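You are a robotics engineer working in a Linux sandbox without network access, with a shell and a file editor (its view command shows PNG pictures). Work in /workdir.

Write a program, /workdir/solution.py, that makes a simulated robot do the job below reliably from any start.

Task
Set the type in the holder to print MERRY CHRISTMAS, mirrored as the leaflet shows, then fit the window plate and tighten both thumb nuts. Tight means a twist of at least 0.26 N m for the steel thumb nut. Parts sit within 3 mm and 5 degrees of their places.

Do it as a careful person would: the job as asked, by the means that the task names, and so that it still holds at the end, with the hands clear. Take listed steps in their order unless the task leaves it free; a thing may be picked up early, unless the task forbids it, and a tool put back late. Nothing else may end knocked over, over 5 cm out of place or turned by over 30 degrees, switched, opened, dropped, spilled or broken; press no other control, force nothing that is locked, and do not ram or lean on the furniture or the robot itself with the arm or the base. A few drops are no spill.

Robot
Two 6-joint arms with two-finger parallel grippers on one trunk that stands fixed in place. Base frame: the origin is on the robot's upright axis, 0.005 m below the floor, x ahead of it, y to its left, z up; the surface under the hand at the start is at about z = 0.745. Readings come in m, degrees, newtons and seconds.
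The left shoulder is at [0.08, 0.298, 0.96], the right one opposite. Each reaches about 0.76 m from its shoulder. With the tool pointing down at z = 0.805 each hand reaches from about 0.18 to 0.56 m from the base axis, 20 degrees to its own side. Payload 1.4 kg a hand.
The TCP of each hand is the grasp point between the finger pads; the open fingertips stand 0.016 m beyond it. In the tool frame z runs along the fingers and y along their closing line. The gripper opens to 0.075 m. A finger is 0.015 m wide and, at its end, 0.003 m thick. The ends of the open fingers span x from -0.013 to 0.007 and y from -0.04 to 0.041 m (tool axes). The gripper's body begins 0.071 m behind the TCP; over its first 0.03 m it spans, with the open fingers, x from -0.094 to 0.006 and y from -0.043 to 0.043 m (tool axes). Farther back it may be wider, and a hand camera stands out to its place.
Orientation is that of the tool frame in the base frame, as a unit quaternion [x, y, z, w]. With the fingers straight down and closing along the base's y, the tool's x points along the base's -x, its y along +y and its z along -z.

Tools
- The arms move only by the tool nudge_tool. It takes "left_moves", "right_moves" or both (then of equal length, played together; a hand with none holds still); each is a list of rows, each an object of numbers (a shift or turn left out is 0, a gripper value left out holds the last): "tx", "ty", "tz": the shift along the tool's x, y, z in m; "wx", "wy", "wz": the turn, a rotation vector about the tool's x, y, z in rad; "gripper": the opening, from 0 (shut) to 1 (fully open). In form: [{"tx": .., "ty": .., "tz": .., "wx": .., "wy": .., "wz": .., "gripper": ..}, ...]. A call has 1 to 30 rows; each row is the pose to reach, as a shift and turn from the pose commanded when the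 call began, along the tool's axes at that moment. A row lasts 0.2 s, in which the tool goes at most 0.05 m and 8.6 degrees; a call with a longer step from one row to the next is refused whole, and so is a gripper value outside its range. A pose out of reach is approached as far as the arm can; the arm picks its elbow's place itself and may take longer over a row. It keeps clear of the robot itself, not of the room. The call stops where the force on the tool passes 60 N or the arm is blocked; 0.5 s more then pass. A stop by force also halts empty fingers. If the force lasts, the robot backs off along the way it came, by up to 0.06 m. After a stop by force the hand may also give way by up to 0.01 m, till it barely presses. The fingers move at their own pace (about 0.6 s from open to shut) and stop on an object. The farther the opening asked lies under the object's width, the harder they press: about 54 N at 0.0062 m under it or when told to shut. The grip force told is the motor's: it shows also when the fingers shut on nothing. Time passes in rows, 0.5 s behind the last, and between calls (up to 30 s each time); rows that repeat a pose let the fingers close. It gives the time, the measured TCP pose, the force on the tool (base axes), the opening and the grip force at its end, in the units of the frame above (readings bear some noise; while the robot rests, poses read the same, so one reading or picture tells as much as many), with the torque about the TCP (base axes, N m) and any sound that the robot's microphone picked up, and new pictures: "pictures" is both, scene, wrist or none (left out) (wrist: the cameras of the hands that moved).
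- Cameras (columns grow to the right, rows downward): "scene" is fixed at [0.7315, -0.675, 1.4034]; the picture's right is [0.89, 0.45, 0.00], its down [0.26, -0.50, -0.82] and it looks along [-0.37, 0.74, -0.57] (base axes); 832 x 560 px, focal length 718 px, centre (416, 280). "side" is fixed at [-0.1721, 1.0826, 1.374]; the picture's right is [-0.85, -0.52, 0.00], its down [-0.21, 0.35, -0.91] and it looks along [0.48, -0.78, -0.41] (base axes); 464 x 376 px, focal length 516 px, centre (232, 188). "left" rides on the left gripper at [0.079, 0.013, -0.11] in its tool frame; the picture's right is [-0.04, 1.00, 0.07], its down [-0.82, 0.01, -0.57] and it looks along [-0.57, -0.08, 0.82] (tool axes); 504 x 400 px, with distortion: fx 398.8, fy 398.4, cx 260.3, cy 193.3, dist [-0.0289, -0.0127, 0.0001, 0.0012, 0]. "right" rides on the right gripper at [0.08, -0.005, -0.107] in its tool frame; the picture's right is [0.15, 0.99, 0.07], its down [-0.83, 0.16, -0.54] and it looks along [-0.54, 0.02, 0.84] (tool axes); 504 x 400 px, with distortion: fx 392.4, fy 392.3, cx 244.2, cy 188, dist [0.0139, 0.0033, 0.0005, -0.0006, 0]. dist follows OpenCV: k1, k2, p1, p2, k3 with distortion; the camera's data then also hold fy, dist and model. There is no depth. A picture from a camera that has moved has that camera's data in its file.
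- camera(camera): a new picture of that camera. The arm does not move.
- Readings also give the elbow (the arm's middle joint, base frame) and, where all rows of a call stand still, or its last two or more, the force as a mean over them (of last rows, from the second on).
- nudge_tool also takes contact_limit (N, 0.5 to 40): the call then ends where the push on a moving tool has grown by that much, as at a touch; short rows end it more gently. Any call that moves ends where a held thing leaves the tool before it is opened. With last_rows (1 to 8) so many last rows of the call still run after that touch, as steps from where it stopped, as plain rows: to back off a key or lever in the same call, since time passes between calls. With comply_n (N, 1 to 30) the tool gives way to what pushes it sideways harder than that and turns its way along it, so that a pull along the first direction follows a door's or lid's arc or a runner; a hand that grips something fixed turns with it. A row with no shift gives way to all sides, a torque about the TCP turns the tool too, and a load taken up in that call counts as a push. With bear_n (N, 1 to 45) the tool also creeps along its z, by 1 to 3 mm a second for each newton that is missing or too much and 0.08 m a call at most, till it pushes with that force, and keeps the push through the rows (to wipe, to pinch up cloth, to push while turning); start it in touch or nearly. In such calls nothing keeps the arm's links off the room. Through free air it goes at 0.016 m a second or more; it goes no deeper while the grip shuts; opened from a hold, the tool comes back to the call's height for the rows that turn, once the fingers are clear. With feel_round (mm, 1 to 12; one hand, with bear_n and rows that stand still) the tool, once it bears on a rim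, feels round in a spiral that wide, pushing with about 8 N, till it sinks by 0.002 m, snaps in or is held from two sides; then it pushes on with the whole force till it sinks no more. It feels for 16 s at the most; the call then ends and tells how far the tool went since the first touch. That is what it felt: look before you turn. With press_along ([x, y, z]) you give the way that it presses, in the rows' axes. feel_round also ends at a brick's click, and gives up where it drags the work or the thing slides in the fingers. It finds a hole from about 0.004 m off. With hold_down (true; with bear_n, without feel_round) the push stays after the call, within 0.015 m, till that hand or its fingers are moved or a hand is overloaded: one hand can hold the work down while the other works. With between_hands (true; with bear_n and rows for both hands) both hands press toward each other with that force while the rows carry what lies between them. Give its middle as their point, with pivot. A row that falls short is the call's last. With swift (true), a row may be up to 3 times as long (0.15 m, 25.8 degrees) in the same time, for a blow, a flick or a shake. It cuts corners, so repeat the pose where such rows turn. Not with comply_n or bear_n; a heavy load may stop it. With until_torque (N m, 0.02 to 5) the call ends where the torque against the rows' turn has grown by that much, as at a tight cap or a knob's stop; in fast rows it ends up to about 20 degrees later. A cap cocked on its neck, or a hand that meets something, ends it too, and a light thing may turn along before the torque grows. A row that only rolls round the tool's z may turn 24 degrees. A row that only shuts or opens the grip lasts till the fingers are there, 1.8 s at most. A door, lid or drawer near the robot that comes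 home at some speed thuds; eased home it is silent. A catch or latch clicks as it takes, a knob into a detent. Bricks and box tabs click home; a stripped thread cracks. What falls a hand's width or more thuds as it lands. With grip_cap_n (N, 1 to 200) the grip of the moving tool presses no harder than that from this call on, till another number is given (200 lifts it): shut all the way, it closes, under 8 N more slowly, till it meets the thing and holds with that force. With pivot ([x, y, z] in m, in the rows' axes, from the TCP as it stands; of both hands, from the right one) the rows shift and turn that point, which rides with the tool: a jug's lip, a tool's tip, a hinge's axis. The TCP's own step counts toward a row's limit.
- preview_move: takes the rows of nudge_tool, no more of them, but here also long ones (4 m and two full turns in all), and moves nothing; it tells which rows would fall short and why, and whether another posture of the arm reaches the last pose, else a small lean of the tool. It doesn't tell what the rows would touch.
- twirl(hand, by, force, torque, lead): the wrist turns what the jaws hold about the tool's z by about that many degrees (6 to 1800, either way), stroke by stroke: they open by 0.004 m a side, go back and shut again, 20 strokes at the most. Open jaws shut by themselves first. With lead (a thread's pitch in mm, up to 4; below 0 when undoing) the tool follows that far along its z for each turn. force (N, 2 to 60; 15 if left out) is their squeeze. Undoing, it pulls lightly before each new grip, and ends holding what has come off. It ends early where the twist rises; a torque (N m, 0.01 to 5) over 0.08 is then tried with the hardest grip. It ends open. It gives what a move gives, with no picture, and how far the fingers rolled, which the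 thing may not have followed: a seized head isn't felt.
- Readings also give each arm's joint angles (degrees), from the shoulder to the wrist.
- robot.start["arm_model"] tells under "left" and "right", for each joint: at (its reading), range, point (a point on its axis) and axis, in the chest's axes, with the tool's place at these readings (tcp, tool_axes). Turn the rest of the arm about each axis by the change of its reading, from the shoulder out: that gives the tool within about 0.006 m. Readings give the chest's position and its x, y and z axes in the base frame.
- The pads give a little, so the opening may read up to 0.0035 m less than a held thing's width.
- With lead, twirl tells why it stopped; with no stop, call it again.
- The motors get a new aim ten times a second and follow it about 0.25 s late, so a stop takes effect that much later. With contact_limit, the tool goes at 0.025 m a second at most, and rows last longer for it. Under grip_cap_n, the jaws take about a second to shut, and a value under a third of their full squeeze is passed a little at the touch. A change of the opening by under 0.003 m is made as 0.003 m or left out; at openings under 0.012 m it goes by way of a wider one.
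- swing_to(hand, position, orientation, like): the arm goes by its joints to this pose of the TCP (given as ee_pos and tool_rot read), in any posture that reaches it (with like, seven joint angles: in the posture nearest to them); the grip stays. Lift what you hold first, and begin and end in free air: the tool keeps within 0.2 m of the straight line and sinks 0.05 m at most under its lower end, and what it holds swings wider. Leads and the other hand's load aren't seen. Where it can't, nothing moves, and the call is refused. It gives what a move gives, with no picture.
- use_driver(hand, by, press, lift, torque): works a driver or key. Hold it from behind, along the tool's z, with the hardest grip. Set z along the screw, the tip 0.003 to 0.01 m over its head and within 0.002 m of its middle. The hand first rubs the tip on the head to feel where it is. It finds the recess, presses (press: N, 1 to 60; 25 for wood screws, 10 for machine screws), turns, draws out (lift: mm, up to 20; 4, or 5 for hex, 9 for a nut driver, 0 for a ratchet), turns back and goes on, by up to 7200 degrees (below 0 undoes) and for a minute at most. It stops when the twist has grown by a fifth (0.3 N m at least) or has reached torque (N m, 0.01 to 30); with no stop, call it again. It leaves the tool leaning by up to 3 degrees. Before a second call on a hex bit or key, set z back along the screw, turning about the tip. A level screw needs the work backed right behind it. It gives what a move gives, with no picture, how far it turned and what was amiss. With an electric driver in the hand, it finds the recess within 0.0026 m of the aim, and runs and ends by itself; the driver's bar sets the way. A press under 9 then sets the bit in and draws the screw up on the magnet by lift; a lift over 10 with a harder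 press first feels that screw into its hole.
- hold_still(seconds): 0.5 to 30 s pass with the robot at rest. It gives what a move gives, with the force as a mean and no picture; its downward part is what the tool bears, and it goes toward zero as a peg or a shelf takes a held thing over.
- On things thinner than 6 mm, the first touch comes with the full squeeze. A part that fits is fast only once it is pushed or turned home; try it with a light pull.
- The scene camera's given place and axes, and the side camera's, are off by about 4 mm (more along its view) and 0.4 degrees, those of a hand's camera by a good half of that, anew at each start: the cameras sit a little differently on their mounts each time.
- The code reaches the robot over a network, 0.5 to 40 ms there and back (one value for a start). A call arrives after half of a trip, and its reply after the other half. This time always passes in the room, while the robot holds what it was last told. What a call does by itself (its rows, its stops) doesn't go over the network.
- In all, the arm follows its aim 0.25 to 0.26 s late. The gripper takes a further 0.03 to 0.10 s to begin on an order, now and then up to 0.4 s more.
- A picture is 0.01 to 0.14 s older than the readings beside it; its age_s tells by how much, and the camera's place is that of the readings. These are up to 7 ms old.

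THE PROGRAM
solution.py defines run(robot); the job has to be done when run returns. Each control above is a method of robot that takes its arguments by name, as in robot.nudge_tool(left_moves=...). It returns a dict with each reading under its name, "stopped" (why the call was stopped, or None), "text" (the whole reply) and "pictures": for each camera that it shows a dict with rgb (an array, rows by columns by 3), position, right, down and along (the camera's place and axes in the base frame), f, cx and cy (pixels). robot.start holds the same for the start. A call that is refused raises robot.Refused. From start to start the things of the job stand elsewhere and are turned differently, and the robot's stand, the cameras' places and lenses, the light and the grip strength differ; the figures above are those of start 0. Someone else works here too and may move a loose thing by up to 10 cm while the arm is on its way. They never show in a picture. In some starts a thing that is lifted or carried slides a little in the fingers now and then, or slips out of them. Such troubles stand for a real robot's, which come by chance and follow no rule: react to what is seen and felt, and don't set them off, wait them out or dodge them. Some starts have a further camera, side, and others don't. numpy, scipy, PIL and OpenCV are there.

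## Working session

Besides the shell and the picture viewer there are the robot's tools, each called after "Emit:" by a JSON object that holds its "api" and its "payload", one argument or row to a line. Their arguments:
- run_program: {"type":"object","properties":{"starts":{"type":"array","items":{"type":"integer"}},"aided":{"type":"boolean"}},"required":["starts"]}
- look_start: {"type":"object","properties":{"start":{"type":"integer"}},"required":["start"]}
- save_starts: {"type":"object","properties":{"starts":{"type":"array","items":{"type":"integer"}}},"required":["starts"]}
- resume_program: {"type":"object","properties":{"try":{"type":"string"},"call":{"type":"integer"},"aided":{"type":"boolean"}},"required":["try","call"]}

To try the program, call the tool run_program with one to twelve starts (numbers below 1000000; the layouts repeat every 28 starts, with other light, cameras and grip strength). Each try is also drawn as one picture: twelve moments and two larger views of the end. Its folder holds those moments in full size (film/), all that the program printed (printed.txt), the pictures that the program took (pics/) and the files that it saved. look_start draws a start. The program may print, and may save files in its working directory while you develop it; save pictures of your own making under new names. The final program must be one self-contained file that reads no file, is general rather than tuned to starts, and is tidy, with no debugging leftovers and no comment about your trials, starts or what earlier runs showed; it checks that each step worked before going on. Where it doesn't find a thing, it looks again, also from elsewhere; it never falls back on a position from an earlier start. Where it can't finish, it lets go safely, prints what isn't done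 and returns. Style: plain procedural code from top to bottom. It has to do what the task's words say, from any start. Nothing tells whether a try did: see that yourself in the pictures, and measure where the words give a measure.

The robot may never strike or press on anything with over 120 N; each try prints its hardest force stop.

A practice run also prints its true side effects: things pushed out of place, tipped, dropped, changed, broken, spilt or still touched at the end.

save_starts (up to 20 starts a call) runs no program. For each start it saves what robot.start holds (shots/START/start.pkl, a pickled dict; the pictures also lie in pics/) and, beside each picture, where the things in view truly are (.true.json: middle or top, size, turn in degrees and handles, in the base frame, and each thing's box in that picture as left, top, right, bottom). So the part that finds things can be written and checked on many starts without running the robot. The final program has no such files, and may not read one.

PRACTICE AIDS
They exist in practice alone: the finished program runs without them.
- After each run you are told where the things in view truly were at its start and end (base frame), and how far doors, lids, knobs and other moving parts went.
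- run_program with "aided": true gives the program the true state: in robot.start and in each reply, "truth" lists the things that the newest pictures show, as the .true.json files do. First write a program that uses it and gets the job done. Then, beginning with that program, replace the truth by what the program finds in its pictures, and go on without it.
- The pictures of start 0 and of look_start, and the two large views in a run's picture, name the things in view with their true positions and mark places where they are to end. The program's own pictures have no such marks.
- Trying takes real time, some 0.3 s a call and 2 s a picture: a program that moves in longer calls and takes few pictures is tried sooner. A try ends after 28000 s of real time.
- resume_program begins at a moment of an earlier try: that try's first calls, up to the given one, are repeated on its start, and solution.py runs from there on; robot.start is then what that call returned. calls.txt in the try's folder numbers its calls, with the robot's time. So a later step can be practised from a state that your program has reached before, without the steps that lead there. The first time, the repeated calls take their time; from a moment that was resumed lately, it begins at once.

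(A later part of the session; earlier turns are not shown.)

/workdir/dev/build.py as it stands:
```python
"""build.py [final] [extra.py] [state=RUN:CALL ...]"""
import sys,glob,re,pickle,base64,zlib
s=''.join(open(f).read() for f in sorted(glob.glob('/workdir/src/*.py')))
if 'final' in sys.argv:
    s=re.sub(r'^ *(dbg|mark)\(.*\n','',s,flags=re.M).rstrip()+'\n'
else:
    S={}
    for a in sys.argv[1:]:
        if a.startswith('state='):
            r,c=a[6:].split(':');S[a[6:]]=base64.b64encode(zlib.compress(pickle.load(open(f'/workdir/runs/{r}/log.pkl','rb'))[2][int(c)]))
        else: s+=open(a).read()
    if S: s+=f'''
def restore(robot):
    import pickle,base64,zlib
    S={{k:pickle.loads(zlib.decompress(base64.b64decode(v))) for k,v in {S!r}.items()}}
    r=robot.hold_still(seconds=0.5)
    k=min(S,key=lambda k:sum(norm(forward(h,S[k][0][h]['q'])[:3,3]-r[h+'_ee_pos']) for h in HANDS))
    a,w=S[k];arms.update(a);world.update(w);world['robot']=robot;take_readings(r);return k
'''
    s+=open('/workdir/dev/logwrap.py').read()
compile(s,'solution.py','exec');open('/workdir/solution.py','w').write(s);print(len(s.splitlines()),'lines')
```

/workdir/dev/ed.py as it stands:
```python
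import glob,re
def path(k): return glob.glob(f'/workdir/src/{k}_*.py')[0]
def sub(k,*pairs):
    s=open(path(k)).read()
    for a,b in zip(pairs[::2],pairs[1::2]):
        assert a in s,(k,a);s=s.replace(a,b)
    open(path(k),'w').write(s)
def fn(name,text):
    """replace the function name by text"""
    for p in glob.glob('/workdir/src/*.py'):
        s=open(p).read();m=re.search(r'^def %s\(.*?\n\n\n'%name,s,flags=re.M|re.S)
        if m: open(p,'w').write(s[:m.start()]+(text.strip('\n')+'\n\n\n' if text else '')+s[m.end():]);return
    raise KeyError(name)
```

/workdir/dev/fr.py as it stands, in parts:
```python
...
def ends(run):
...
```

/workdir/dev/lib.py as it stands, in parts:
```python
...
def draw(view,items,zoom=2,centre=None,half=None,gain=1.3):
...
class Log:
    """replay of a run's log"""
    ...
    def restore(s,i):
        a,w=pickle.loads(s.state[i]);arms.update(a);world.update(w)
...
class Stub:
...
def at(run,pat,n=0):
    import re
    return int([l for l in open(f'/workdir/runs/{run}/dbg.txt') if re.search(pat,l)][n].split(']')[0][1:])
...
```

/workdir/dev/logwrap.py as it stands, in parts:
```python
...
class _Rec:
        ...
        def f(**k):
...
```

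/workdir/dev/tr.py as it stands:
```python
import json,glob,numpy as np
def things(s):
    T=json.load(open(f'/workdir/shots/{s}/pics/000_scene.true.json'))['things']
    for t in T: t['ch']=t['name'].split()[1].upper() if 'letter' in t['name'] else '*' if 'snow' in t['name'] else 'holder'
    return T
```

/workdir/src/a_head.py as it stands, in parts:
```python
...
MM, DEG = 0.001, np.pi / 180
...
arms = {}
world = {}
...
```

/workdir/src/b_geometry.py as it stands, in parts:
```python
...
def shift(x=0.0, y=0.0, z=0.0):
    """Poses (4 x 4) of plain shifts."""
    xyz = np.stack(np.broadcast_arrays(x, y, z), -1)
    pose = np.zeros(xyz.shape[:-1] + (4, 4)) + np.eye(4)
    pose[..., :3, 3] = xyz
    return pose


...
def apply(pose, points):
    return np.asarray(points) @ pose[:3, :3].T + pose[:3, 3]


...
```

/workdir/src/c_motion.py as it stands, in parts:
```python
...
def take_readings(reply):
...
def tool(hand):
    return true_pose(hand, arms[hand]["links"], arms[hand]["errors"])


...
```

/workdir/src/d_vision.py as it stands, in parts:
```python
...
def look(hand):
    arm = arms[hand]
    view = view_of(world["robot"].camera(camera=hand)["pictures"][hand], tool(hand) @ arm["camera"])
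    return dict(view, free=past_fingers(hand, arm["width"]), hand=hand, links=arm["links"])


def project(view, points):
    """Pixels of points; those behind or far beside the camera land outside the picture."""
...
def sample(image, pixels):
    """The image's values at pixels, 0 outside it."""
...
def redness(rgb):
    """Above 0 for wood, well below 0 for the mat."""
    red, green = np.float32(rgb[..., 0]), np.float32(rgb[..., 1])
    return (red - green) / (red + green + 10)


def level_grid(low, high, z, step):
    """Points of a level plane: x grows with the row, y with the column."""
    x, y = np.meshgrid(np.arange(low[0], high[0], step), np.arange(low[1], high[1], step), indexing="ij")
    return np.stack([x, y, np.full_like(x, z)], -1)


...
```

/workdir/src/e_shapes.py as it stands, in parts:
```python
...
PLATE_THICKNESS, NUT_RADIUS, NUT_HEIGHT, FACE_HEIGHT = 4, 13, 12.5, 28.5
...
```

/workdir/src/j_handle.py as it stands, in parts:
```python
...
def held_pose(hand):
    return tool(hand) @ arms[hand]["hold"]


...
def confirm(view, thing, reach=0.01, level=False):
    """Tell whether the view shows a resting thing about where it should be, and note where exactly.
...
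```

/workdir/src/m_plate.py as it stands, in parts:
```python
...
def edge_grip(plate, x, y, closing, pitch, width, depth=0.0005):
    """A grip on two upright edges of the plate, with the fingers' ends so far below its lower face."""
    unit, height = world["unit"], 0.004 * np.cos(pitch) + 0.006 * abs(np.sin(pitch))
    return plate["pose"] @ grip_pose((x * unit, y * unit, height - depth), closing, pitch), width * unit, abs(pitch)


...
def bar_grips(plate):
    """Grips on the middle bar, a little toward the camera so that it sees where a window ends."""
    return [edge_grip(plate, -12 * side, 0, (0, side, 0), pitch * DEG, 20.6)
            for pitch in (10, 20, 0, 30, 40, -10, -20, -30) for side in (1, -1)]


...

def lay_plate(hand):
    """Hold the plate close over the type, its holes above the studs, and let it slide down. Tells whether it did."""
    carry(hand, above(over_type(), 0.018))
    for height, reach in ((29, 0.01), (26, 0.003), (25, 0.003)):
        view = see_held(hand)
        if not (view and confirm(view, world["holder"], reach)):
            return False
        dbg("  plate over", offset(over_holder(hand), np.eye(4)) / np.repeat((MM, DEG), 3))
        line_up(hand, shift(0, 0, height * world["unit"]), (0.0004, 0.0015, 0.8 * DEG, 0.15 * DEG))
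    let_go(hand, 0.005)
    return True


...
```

View /tmp/a.jpg

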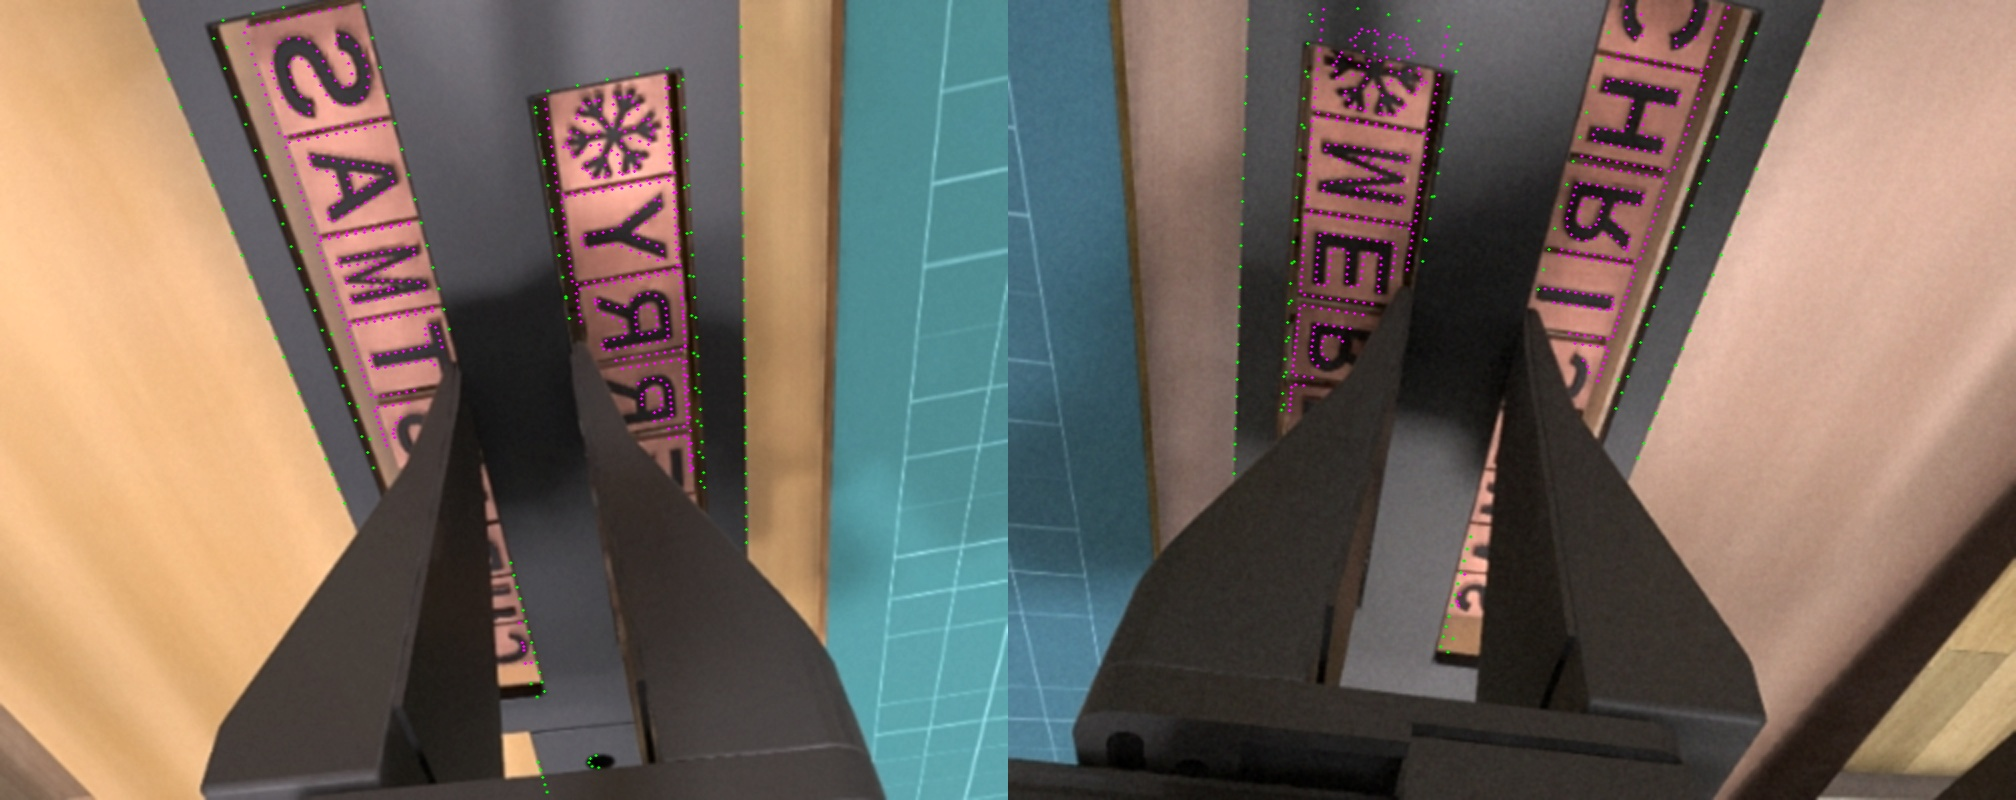

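```bash
cd /workdir/dev && cat > e17.py <<'EOF'
from ed import *
sub('m','''def lay_plate(hand):''','''def see_window_end(hand):
    """Correct the hold along the plate's bar, of which its long edges tell nothing, by where the short window ends."""
    view, pose, unit = look(hand), held_pose(hand), world["unit"]
    end = np.sign(apply(inv(pose), view["pose"][:3, 3])[0])
    strip = level_grid((44, 13), (84, 30), PLATE_THICKNESS, 0.5) * [end, 1, 1] * unit
    window, bar = (project(view, apply(pose, strip * [1, share, 1])) for share in (1, 0.25))
    contrast = norm(sample(view["rgb"], window) - sample(view["rgb"], bar), axis=2).mean(1)
    drops = np.convolve(contrast, np.r_[-8:0, 8:0:-1][np.r_[7:-1:-1, 8:16]], "valid")
    last = drops.argmax() + 8
    dbg("  window end", (strip[last, 0, 0] - end * 64 * unit) / MM, drops.max() / 36)
    if sample(view["free"], window[last]).mean() > 0.5:
        arms[hand]["hold"] = arms[hand]["hold"] @ shift(strip[last, 0, 0] - end * 64 * unit)


def lay_plate(hand):''')
EOF
python e17.py; cat > v2.py <<'EOF'
from lib import *
import builtins
out=[]
def dbg(*a): out.append('%5.1f(%3.0f)'%a[1:])
ims=[]
for r in sorted(glob.glob('/workdir/runs/034_*')+glob.glob('/workdir/runs/029_*')):
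    r=os.path.basename(r)
    try: L=Log(r);i=at(r,'MARK plate');j=at(r,'plate over',2)
    except Exception as e: continue
    L.restore(i);R=world['robot']=Stub(L);R.i=j-1;h=L.calls[j-1][1]['camera'];take_readings(L.calls[j-2][2]);H0=arms[h]['hold'];res=[];out.clear()
    v=look(h);ims.append(draw(v,[(world['plate']['shape'],held_pose(h))],1)[:200])
    for d in (0,-9,-5,5,9):
        arms[h]['hold']=H0@shift(d*MM);see_window_end(h);res.append((inv(H0)@arms[h]['hold'])[0,3]/MM)
    print(r,h,np.array(res),out[0])
while len(ims)%4: ims.append(ims[0]*0)
cv2.imwrite('/tmp/a.jpg',np.vstack([np.hstack([cv2.resize(i,(480,190)) for i in ims[k:k+4]]) for k in range(0,len(ims),4)]))
EOF
python v2.py
```

```text
  window end 6.81 58.9
  window end 15.7 58.3
  window end 12.1 58.7
  window end 2.1 57.3
  window end -2.1 59.6Traceback (most recent call last):
  File "/workdir/dev/v2.py", line 14, in <module>
    print(r,h,np.array(res),out[0])
                            ~~~^^^
IndexError: list index out of range
```

View /tmp/a.jpg

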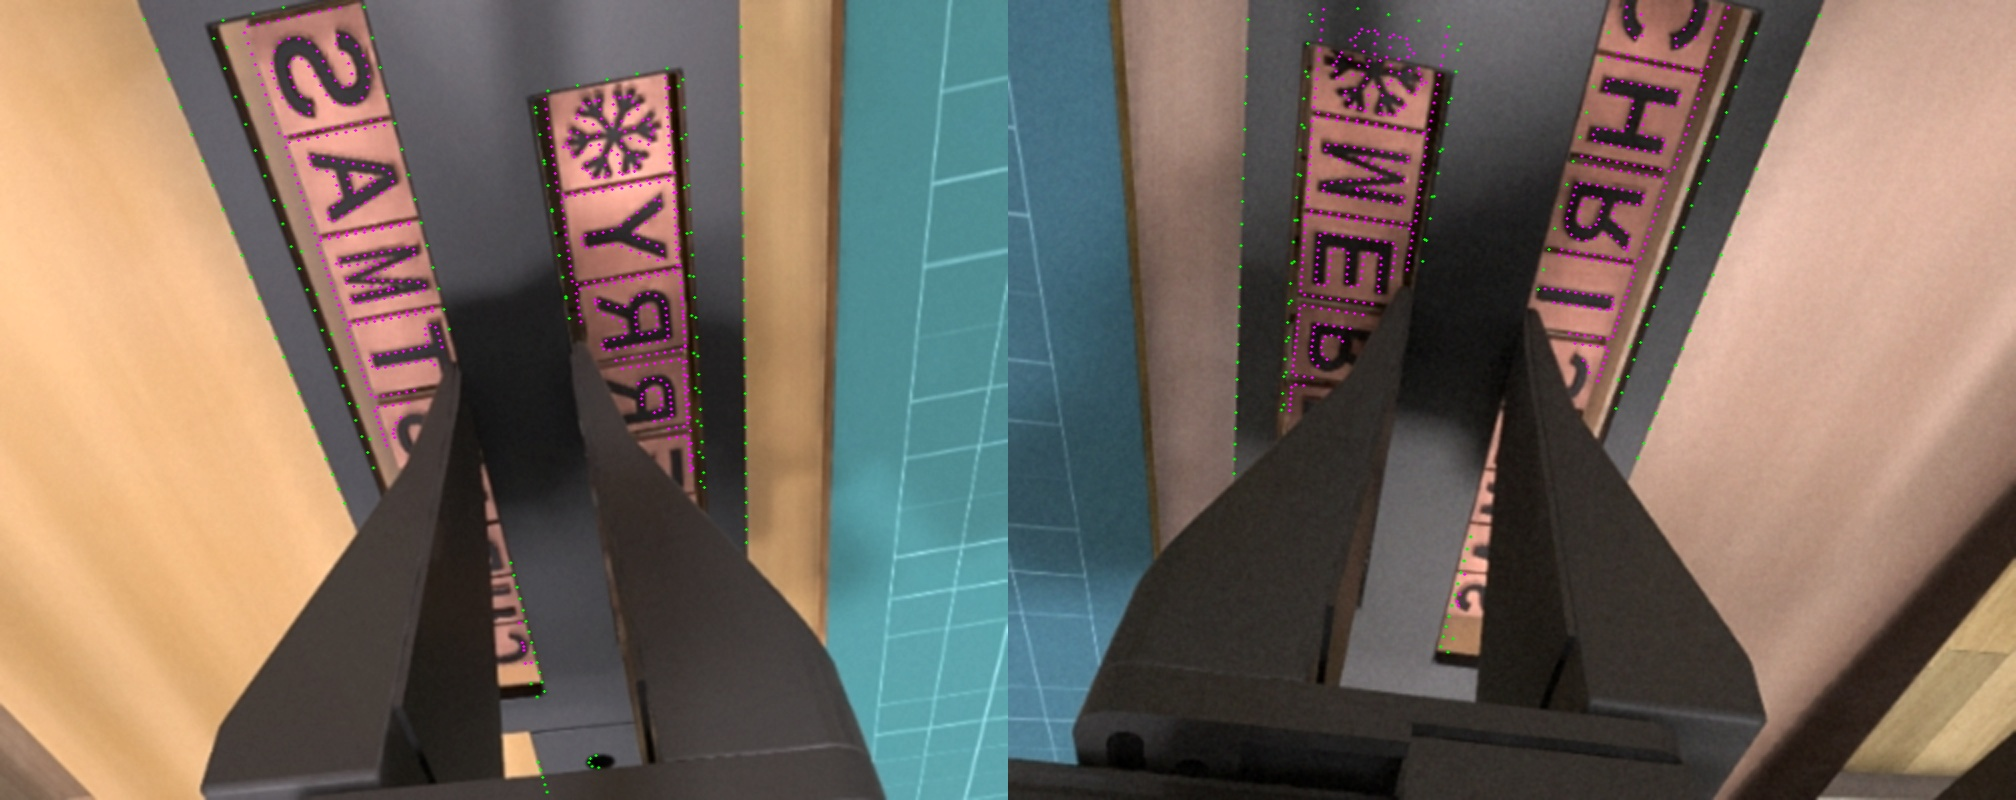

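```bash
cd /workdir/dev && cat > e17.py <<'EOF'
from ed import *
fn('see_window_end','''def see_window_end(hand):
    """Correct the hold along the plate's bar, of which its long edges tell nothing, by where the short window ends."""
    view, pose, unit = look(hand), held_pose(hand), world["unit"]
    end = np.sign(apply(inv(pose), view["pose"][:3, 3])[0])
    strip = level_grid((44, 13), (84, 30), PLATE_THICKNESS, 0.25) * [end, 1, 1] * unit
    window, bar = (project(view, apply(pose, strip * [1, share, 1])) for share in (1, 0.25))
    contrast = np.abs(redness(sample(view["rgb"], window)) - redness(sample(view["rgb"], bar))).mean(1)
    last = np.flatnonzero(contrast >= 0.4 * contrast[:40].mean())[-1]
    dbg("  window end", (strip[last, 0, 0] - end * 64 * unit) / MM, contrast[:40].mean(), contrast[last + 6:].max(initial=0))
    if sample(view["free"], window[last]).mean() > 0.5 and last < len(strip) - 12:
        arms[hand]["hold"] = arms[hand]["hold"] @ shift(strip[last, 0, 0] - end * 64 * unit)
''')
EOF
python e17.py; sed -i 's/^def dbg.*/import lib;lib.dbg=lambda *a: out.append("%5.1f %.3f %.3f"%a[1:])/' v2.py; python v2.py
```

```text
029_start10 left [ 0. -9. -5.  5.  9.]   7.1 0.162 0.000
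029_start17 right [-14.04 -14.17 -14.12   5.     9.  ] -14.0 0.080 0.015
029_start19 left [-0.24 -0.17 -0.23 -0.25 -0.31]  -0.2 0.145 0.042
029_start22 right [1.   1.03 1.02 0.99 0.97]   1.0 0.146 0.009
029_start26 right [0.23 0.26 0.32 0.37 0.21]   0.2 0.169 0.009
029_start27 right [0.26 0.43 0.24 0.29 0.36]   0.3 0.186 0.017
034_start11 right [ 0.   -0.04 -0.15 -0.09  0.04]   0.0 0.155 0.043
034_start13 left [ 0.   -9.   -5.    5.    4.01] -16.3 0.170 0.000
034_start15 left [-0.24 -0.3  -0.3  -0.17 -0.17]  -0.2 0.133 0.039
034_start18 left [-0.25 -0.36 -0.31 -0.18 -0.13]  -0.2 0.166 0.021
034_start2 left [-0.53 -0.49 -0.48 -0.32 -0.57]  -0.5 0.140 0.009
034_start20 right [0.24 0.35 0.28 0.44 0.37]   0.2 0.178 0.028
034_start21 left [6.91 6.54 6.6  6.73 6.78]   6.9 0.154 0.016
034_start23 right [-5.13 -5.09 -5.24 -5.02 -4.92]  -5.1 0.167 0.015
034_start4 right [ 0. -9. -5.  5.  9.]  -3.0 0.158 0.014
034_start8 right [0.24 0.18 0.07 0.17 0.06]   0.2 0.129 0.011
```

View /tmp/a.jpg

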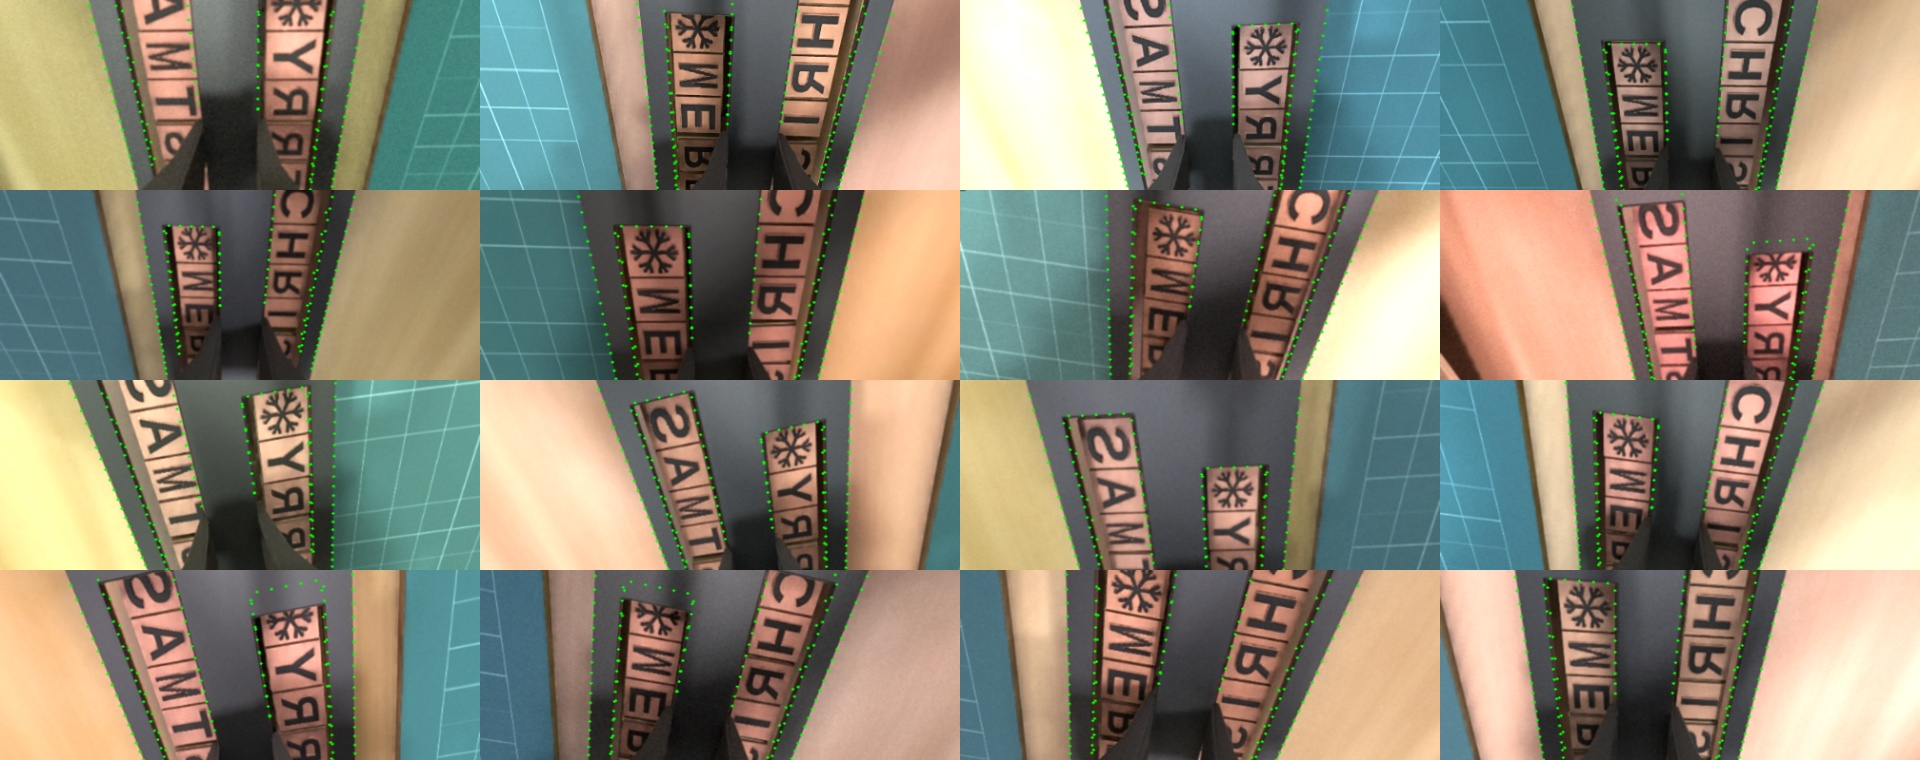

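```bash
cd /workdir/dev && cat > e17.py <<'EOF'
from ed import *
fn('see_window_end','''def see_window_end(hand, view):
    """Correct the hold along the plate's bar, of which its long edges tell nothing, by where the short window ends."""
    plate, unit = world["plate"], world["unit"]
    end = np.sign(apply(inv(plate["pose"]), view["pose"][:3, 3])[0])
    strip = level_grid((44, 13), (84, 30), PLATE_THICKNESS, 0.25) * [end, 1, 1] * unit
    pixels = project(view, apply(plate["pose"], [strip, strip * [1, 0.25, 1]]))
    (window, bar), shown = redness(sample(view["rgb"], pixels)), sample(view["free"], pixels).prod(0)
    contrast = (np.abs(window - bar) * shown).mean(1)
    last = np.flatnonzero(contrast >= 0.4 * contrast[:40].mean())[-1]
    dbg("  window end", (strip[last, 0, 0] - end * 64 * unit) / MM, contrast[:40].mean(), contrast[last + 6:].max(initial=0))
    if last < len(strip) - 12 and shown[last + 3].mean() > 0.8:
        plate["pose"] = plate["pose"] @ shift(strip[last, 0, 0] - end * 64 * unit)
        arms[hand]["hold"] = inv(tool(hand)) @ plate["pose"]
''')
sub('m','''        if not (view and confirm(view, world["holder"], reach)):
            return False
''','''        if not (view and confirm(view, world["holder"], reach)):
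            return False
        see_window_end(hand, view)
''','''    return [edge_grip(plate, -12 * side, 0, (0, side, 0), pitch * DEG, 20.6)''','''    return [edge_grip(plate, (0.047 / world["unit"] - 64) * side, 0, (0, side, 0), pitch * DEG, 20.6)''')
EOF
python e17.py; sed -i 's/see_window_end(h);/world["plate"]["pose"]=held_pose(h);see_window_end(h,v);/' v2.py; python v2.py; sed -i "s/'plate over',2/'plate over',0/" v2.py; python v2.py
```

```text
029_start10 left [ 0. -9. -5.  5.  9.]   8.1 0.162 0.000
029_start17 right [-14.04 -14.17 -14.12   5.     9.  ] -14.0 0.079 0.007
029_start19 left [-0.24 -0.17 -0.23 -0.25 -0.31]  -0.2 0.145 0.006
029_start22 right [1.   1.03 1.02 0.99 0.97]   1.0 0.146 0.009
029_start26 right [0.23 0.26 0.32 0.37 0.21]   0.2 0.169 0.009
029_start27 right [0.26 0.43 0.24 0.29 0.36]   0.3 0.186 0.008
034_start11 right [ 0.   -0.04 -0.15 -0.09  0.04]   0.0 0.155 0.011
034_start13 left [3.94 3.86 3.92 3.95 4.01]   3.9 0.170 0.012
034_start15 left [-0.24 -0.3  -0.3  -0.17 -0.17]  -0.2 0.133 0.005
034_start18 left [-0.25 -0.36 -0.31 -0.18 -0.13]  -0.2 0.166 0.007
034_start2 left [-0.53 -0.49 -0.48 -0.32 -0.57]  -0.5 0.140 0.009
034_start20 right [0.24 0.35 0.28 0.44 0.37]   0.2 0.178 0.007
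034_start21 left [6.91 6.54 6.6  6.73 6.78]   6.9 0.154 0.007
034_start23 right [-5.13 -5.09 -5.24 -5.02 -4.92]  -5.1 0.167 0.010
034_start4 right [ 0. -9. -5.  5.  9.]  -4.3 0.158 0.008
034_start8 right [0.24 0.18 0.07 0.17 0.06]   0.2 0.129 0.006
029_start10 left [ 0. -9. -5.  5.  9.]   8.1 0.146 0.000
029_start17 right [-14.04 -14.42 -14.36   5.     9.  ] -14.0 0.072 0.006
029_start19 left [-0.    0.07  0.01 -0.01 -0.07]   0.0 0.153 0.006
029_start22 right [1.   1.03 1.02 0.99 0.97]   1.0 0.144 0.009
029_start26 right [0.23 0.26 0.09 0.14 0.21]   0.2 0.168 0.008
029_start27 right [0.26 0.17 0.24 0.29 0.1 ]   0.3 0.172 0.009
034_start11 right [0.   0.21 0.09 0.15 0.04]   0.0 0.150 0.009
034_start13 left [4.2  4.12 4.19 4.21 4.28]   4.2 0.161 0.009
034_start15 left [ 0.   -0.07 -0.06 -0.17 -0.17]   0.0 0.140 0.004
034_start18 left [-0.   -0.12 -0.06  0.06 -0.13]   0.0 0.158 0.007
034_start2 left [-0.    0.04  0.05 -0.05 -0.04]   0.0 0.124 0.008
034_start20 right [0.48 0.59 0.52 0.44 0.37]   0.5 0.161 0.010
034_start21 left [6.91 6.54 6.84 6.73 6.78]   6.9 0.158 0.008
034_start23 right [-5.13 -5.09 -5.   -5.02 -4.92]  -5.1 0.159 0.014
034_start4 right [ 0. -9. -5.  5.  9.]  -4.0 0.130 0.000
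034_start8 right [ 0.   -0.06 -0.17 -0.07 -0.18]   0.0 0.116 0.008
```

```bash
cd /workdir && python dev/build.py dev/r2.py && free -m
```

```text
2680 lines
               total        used        free      shared  buff/cache   available
Mem:            3984         317        3708          13         166        3667
Swap:              0           0           0
```

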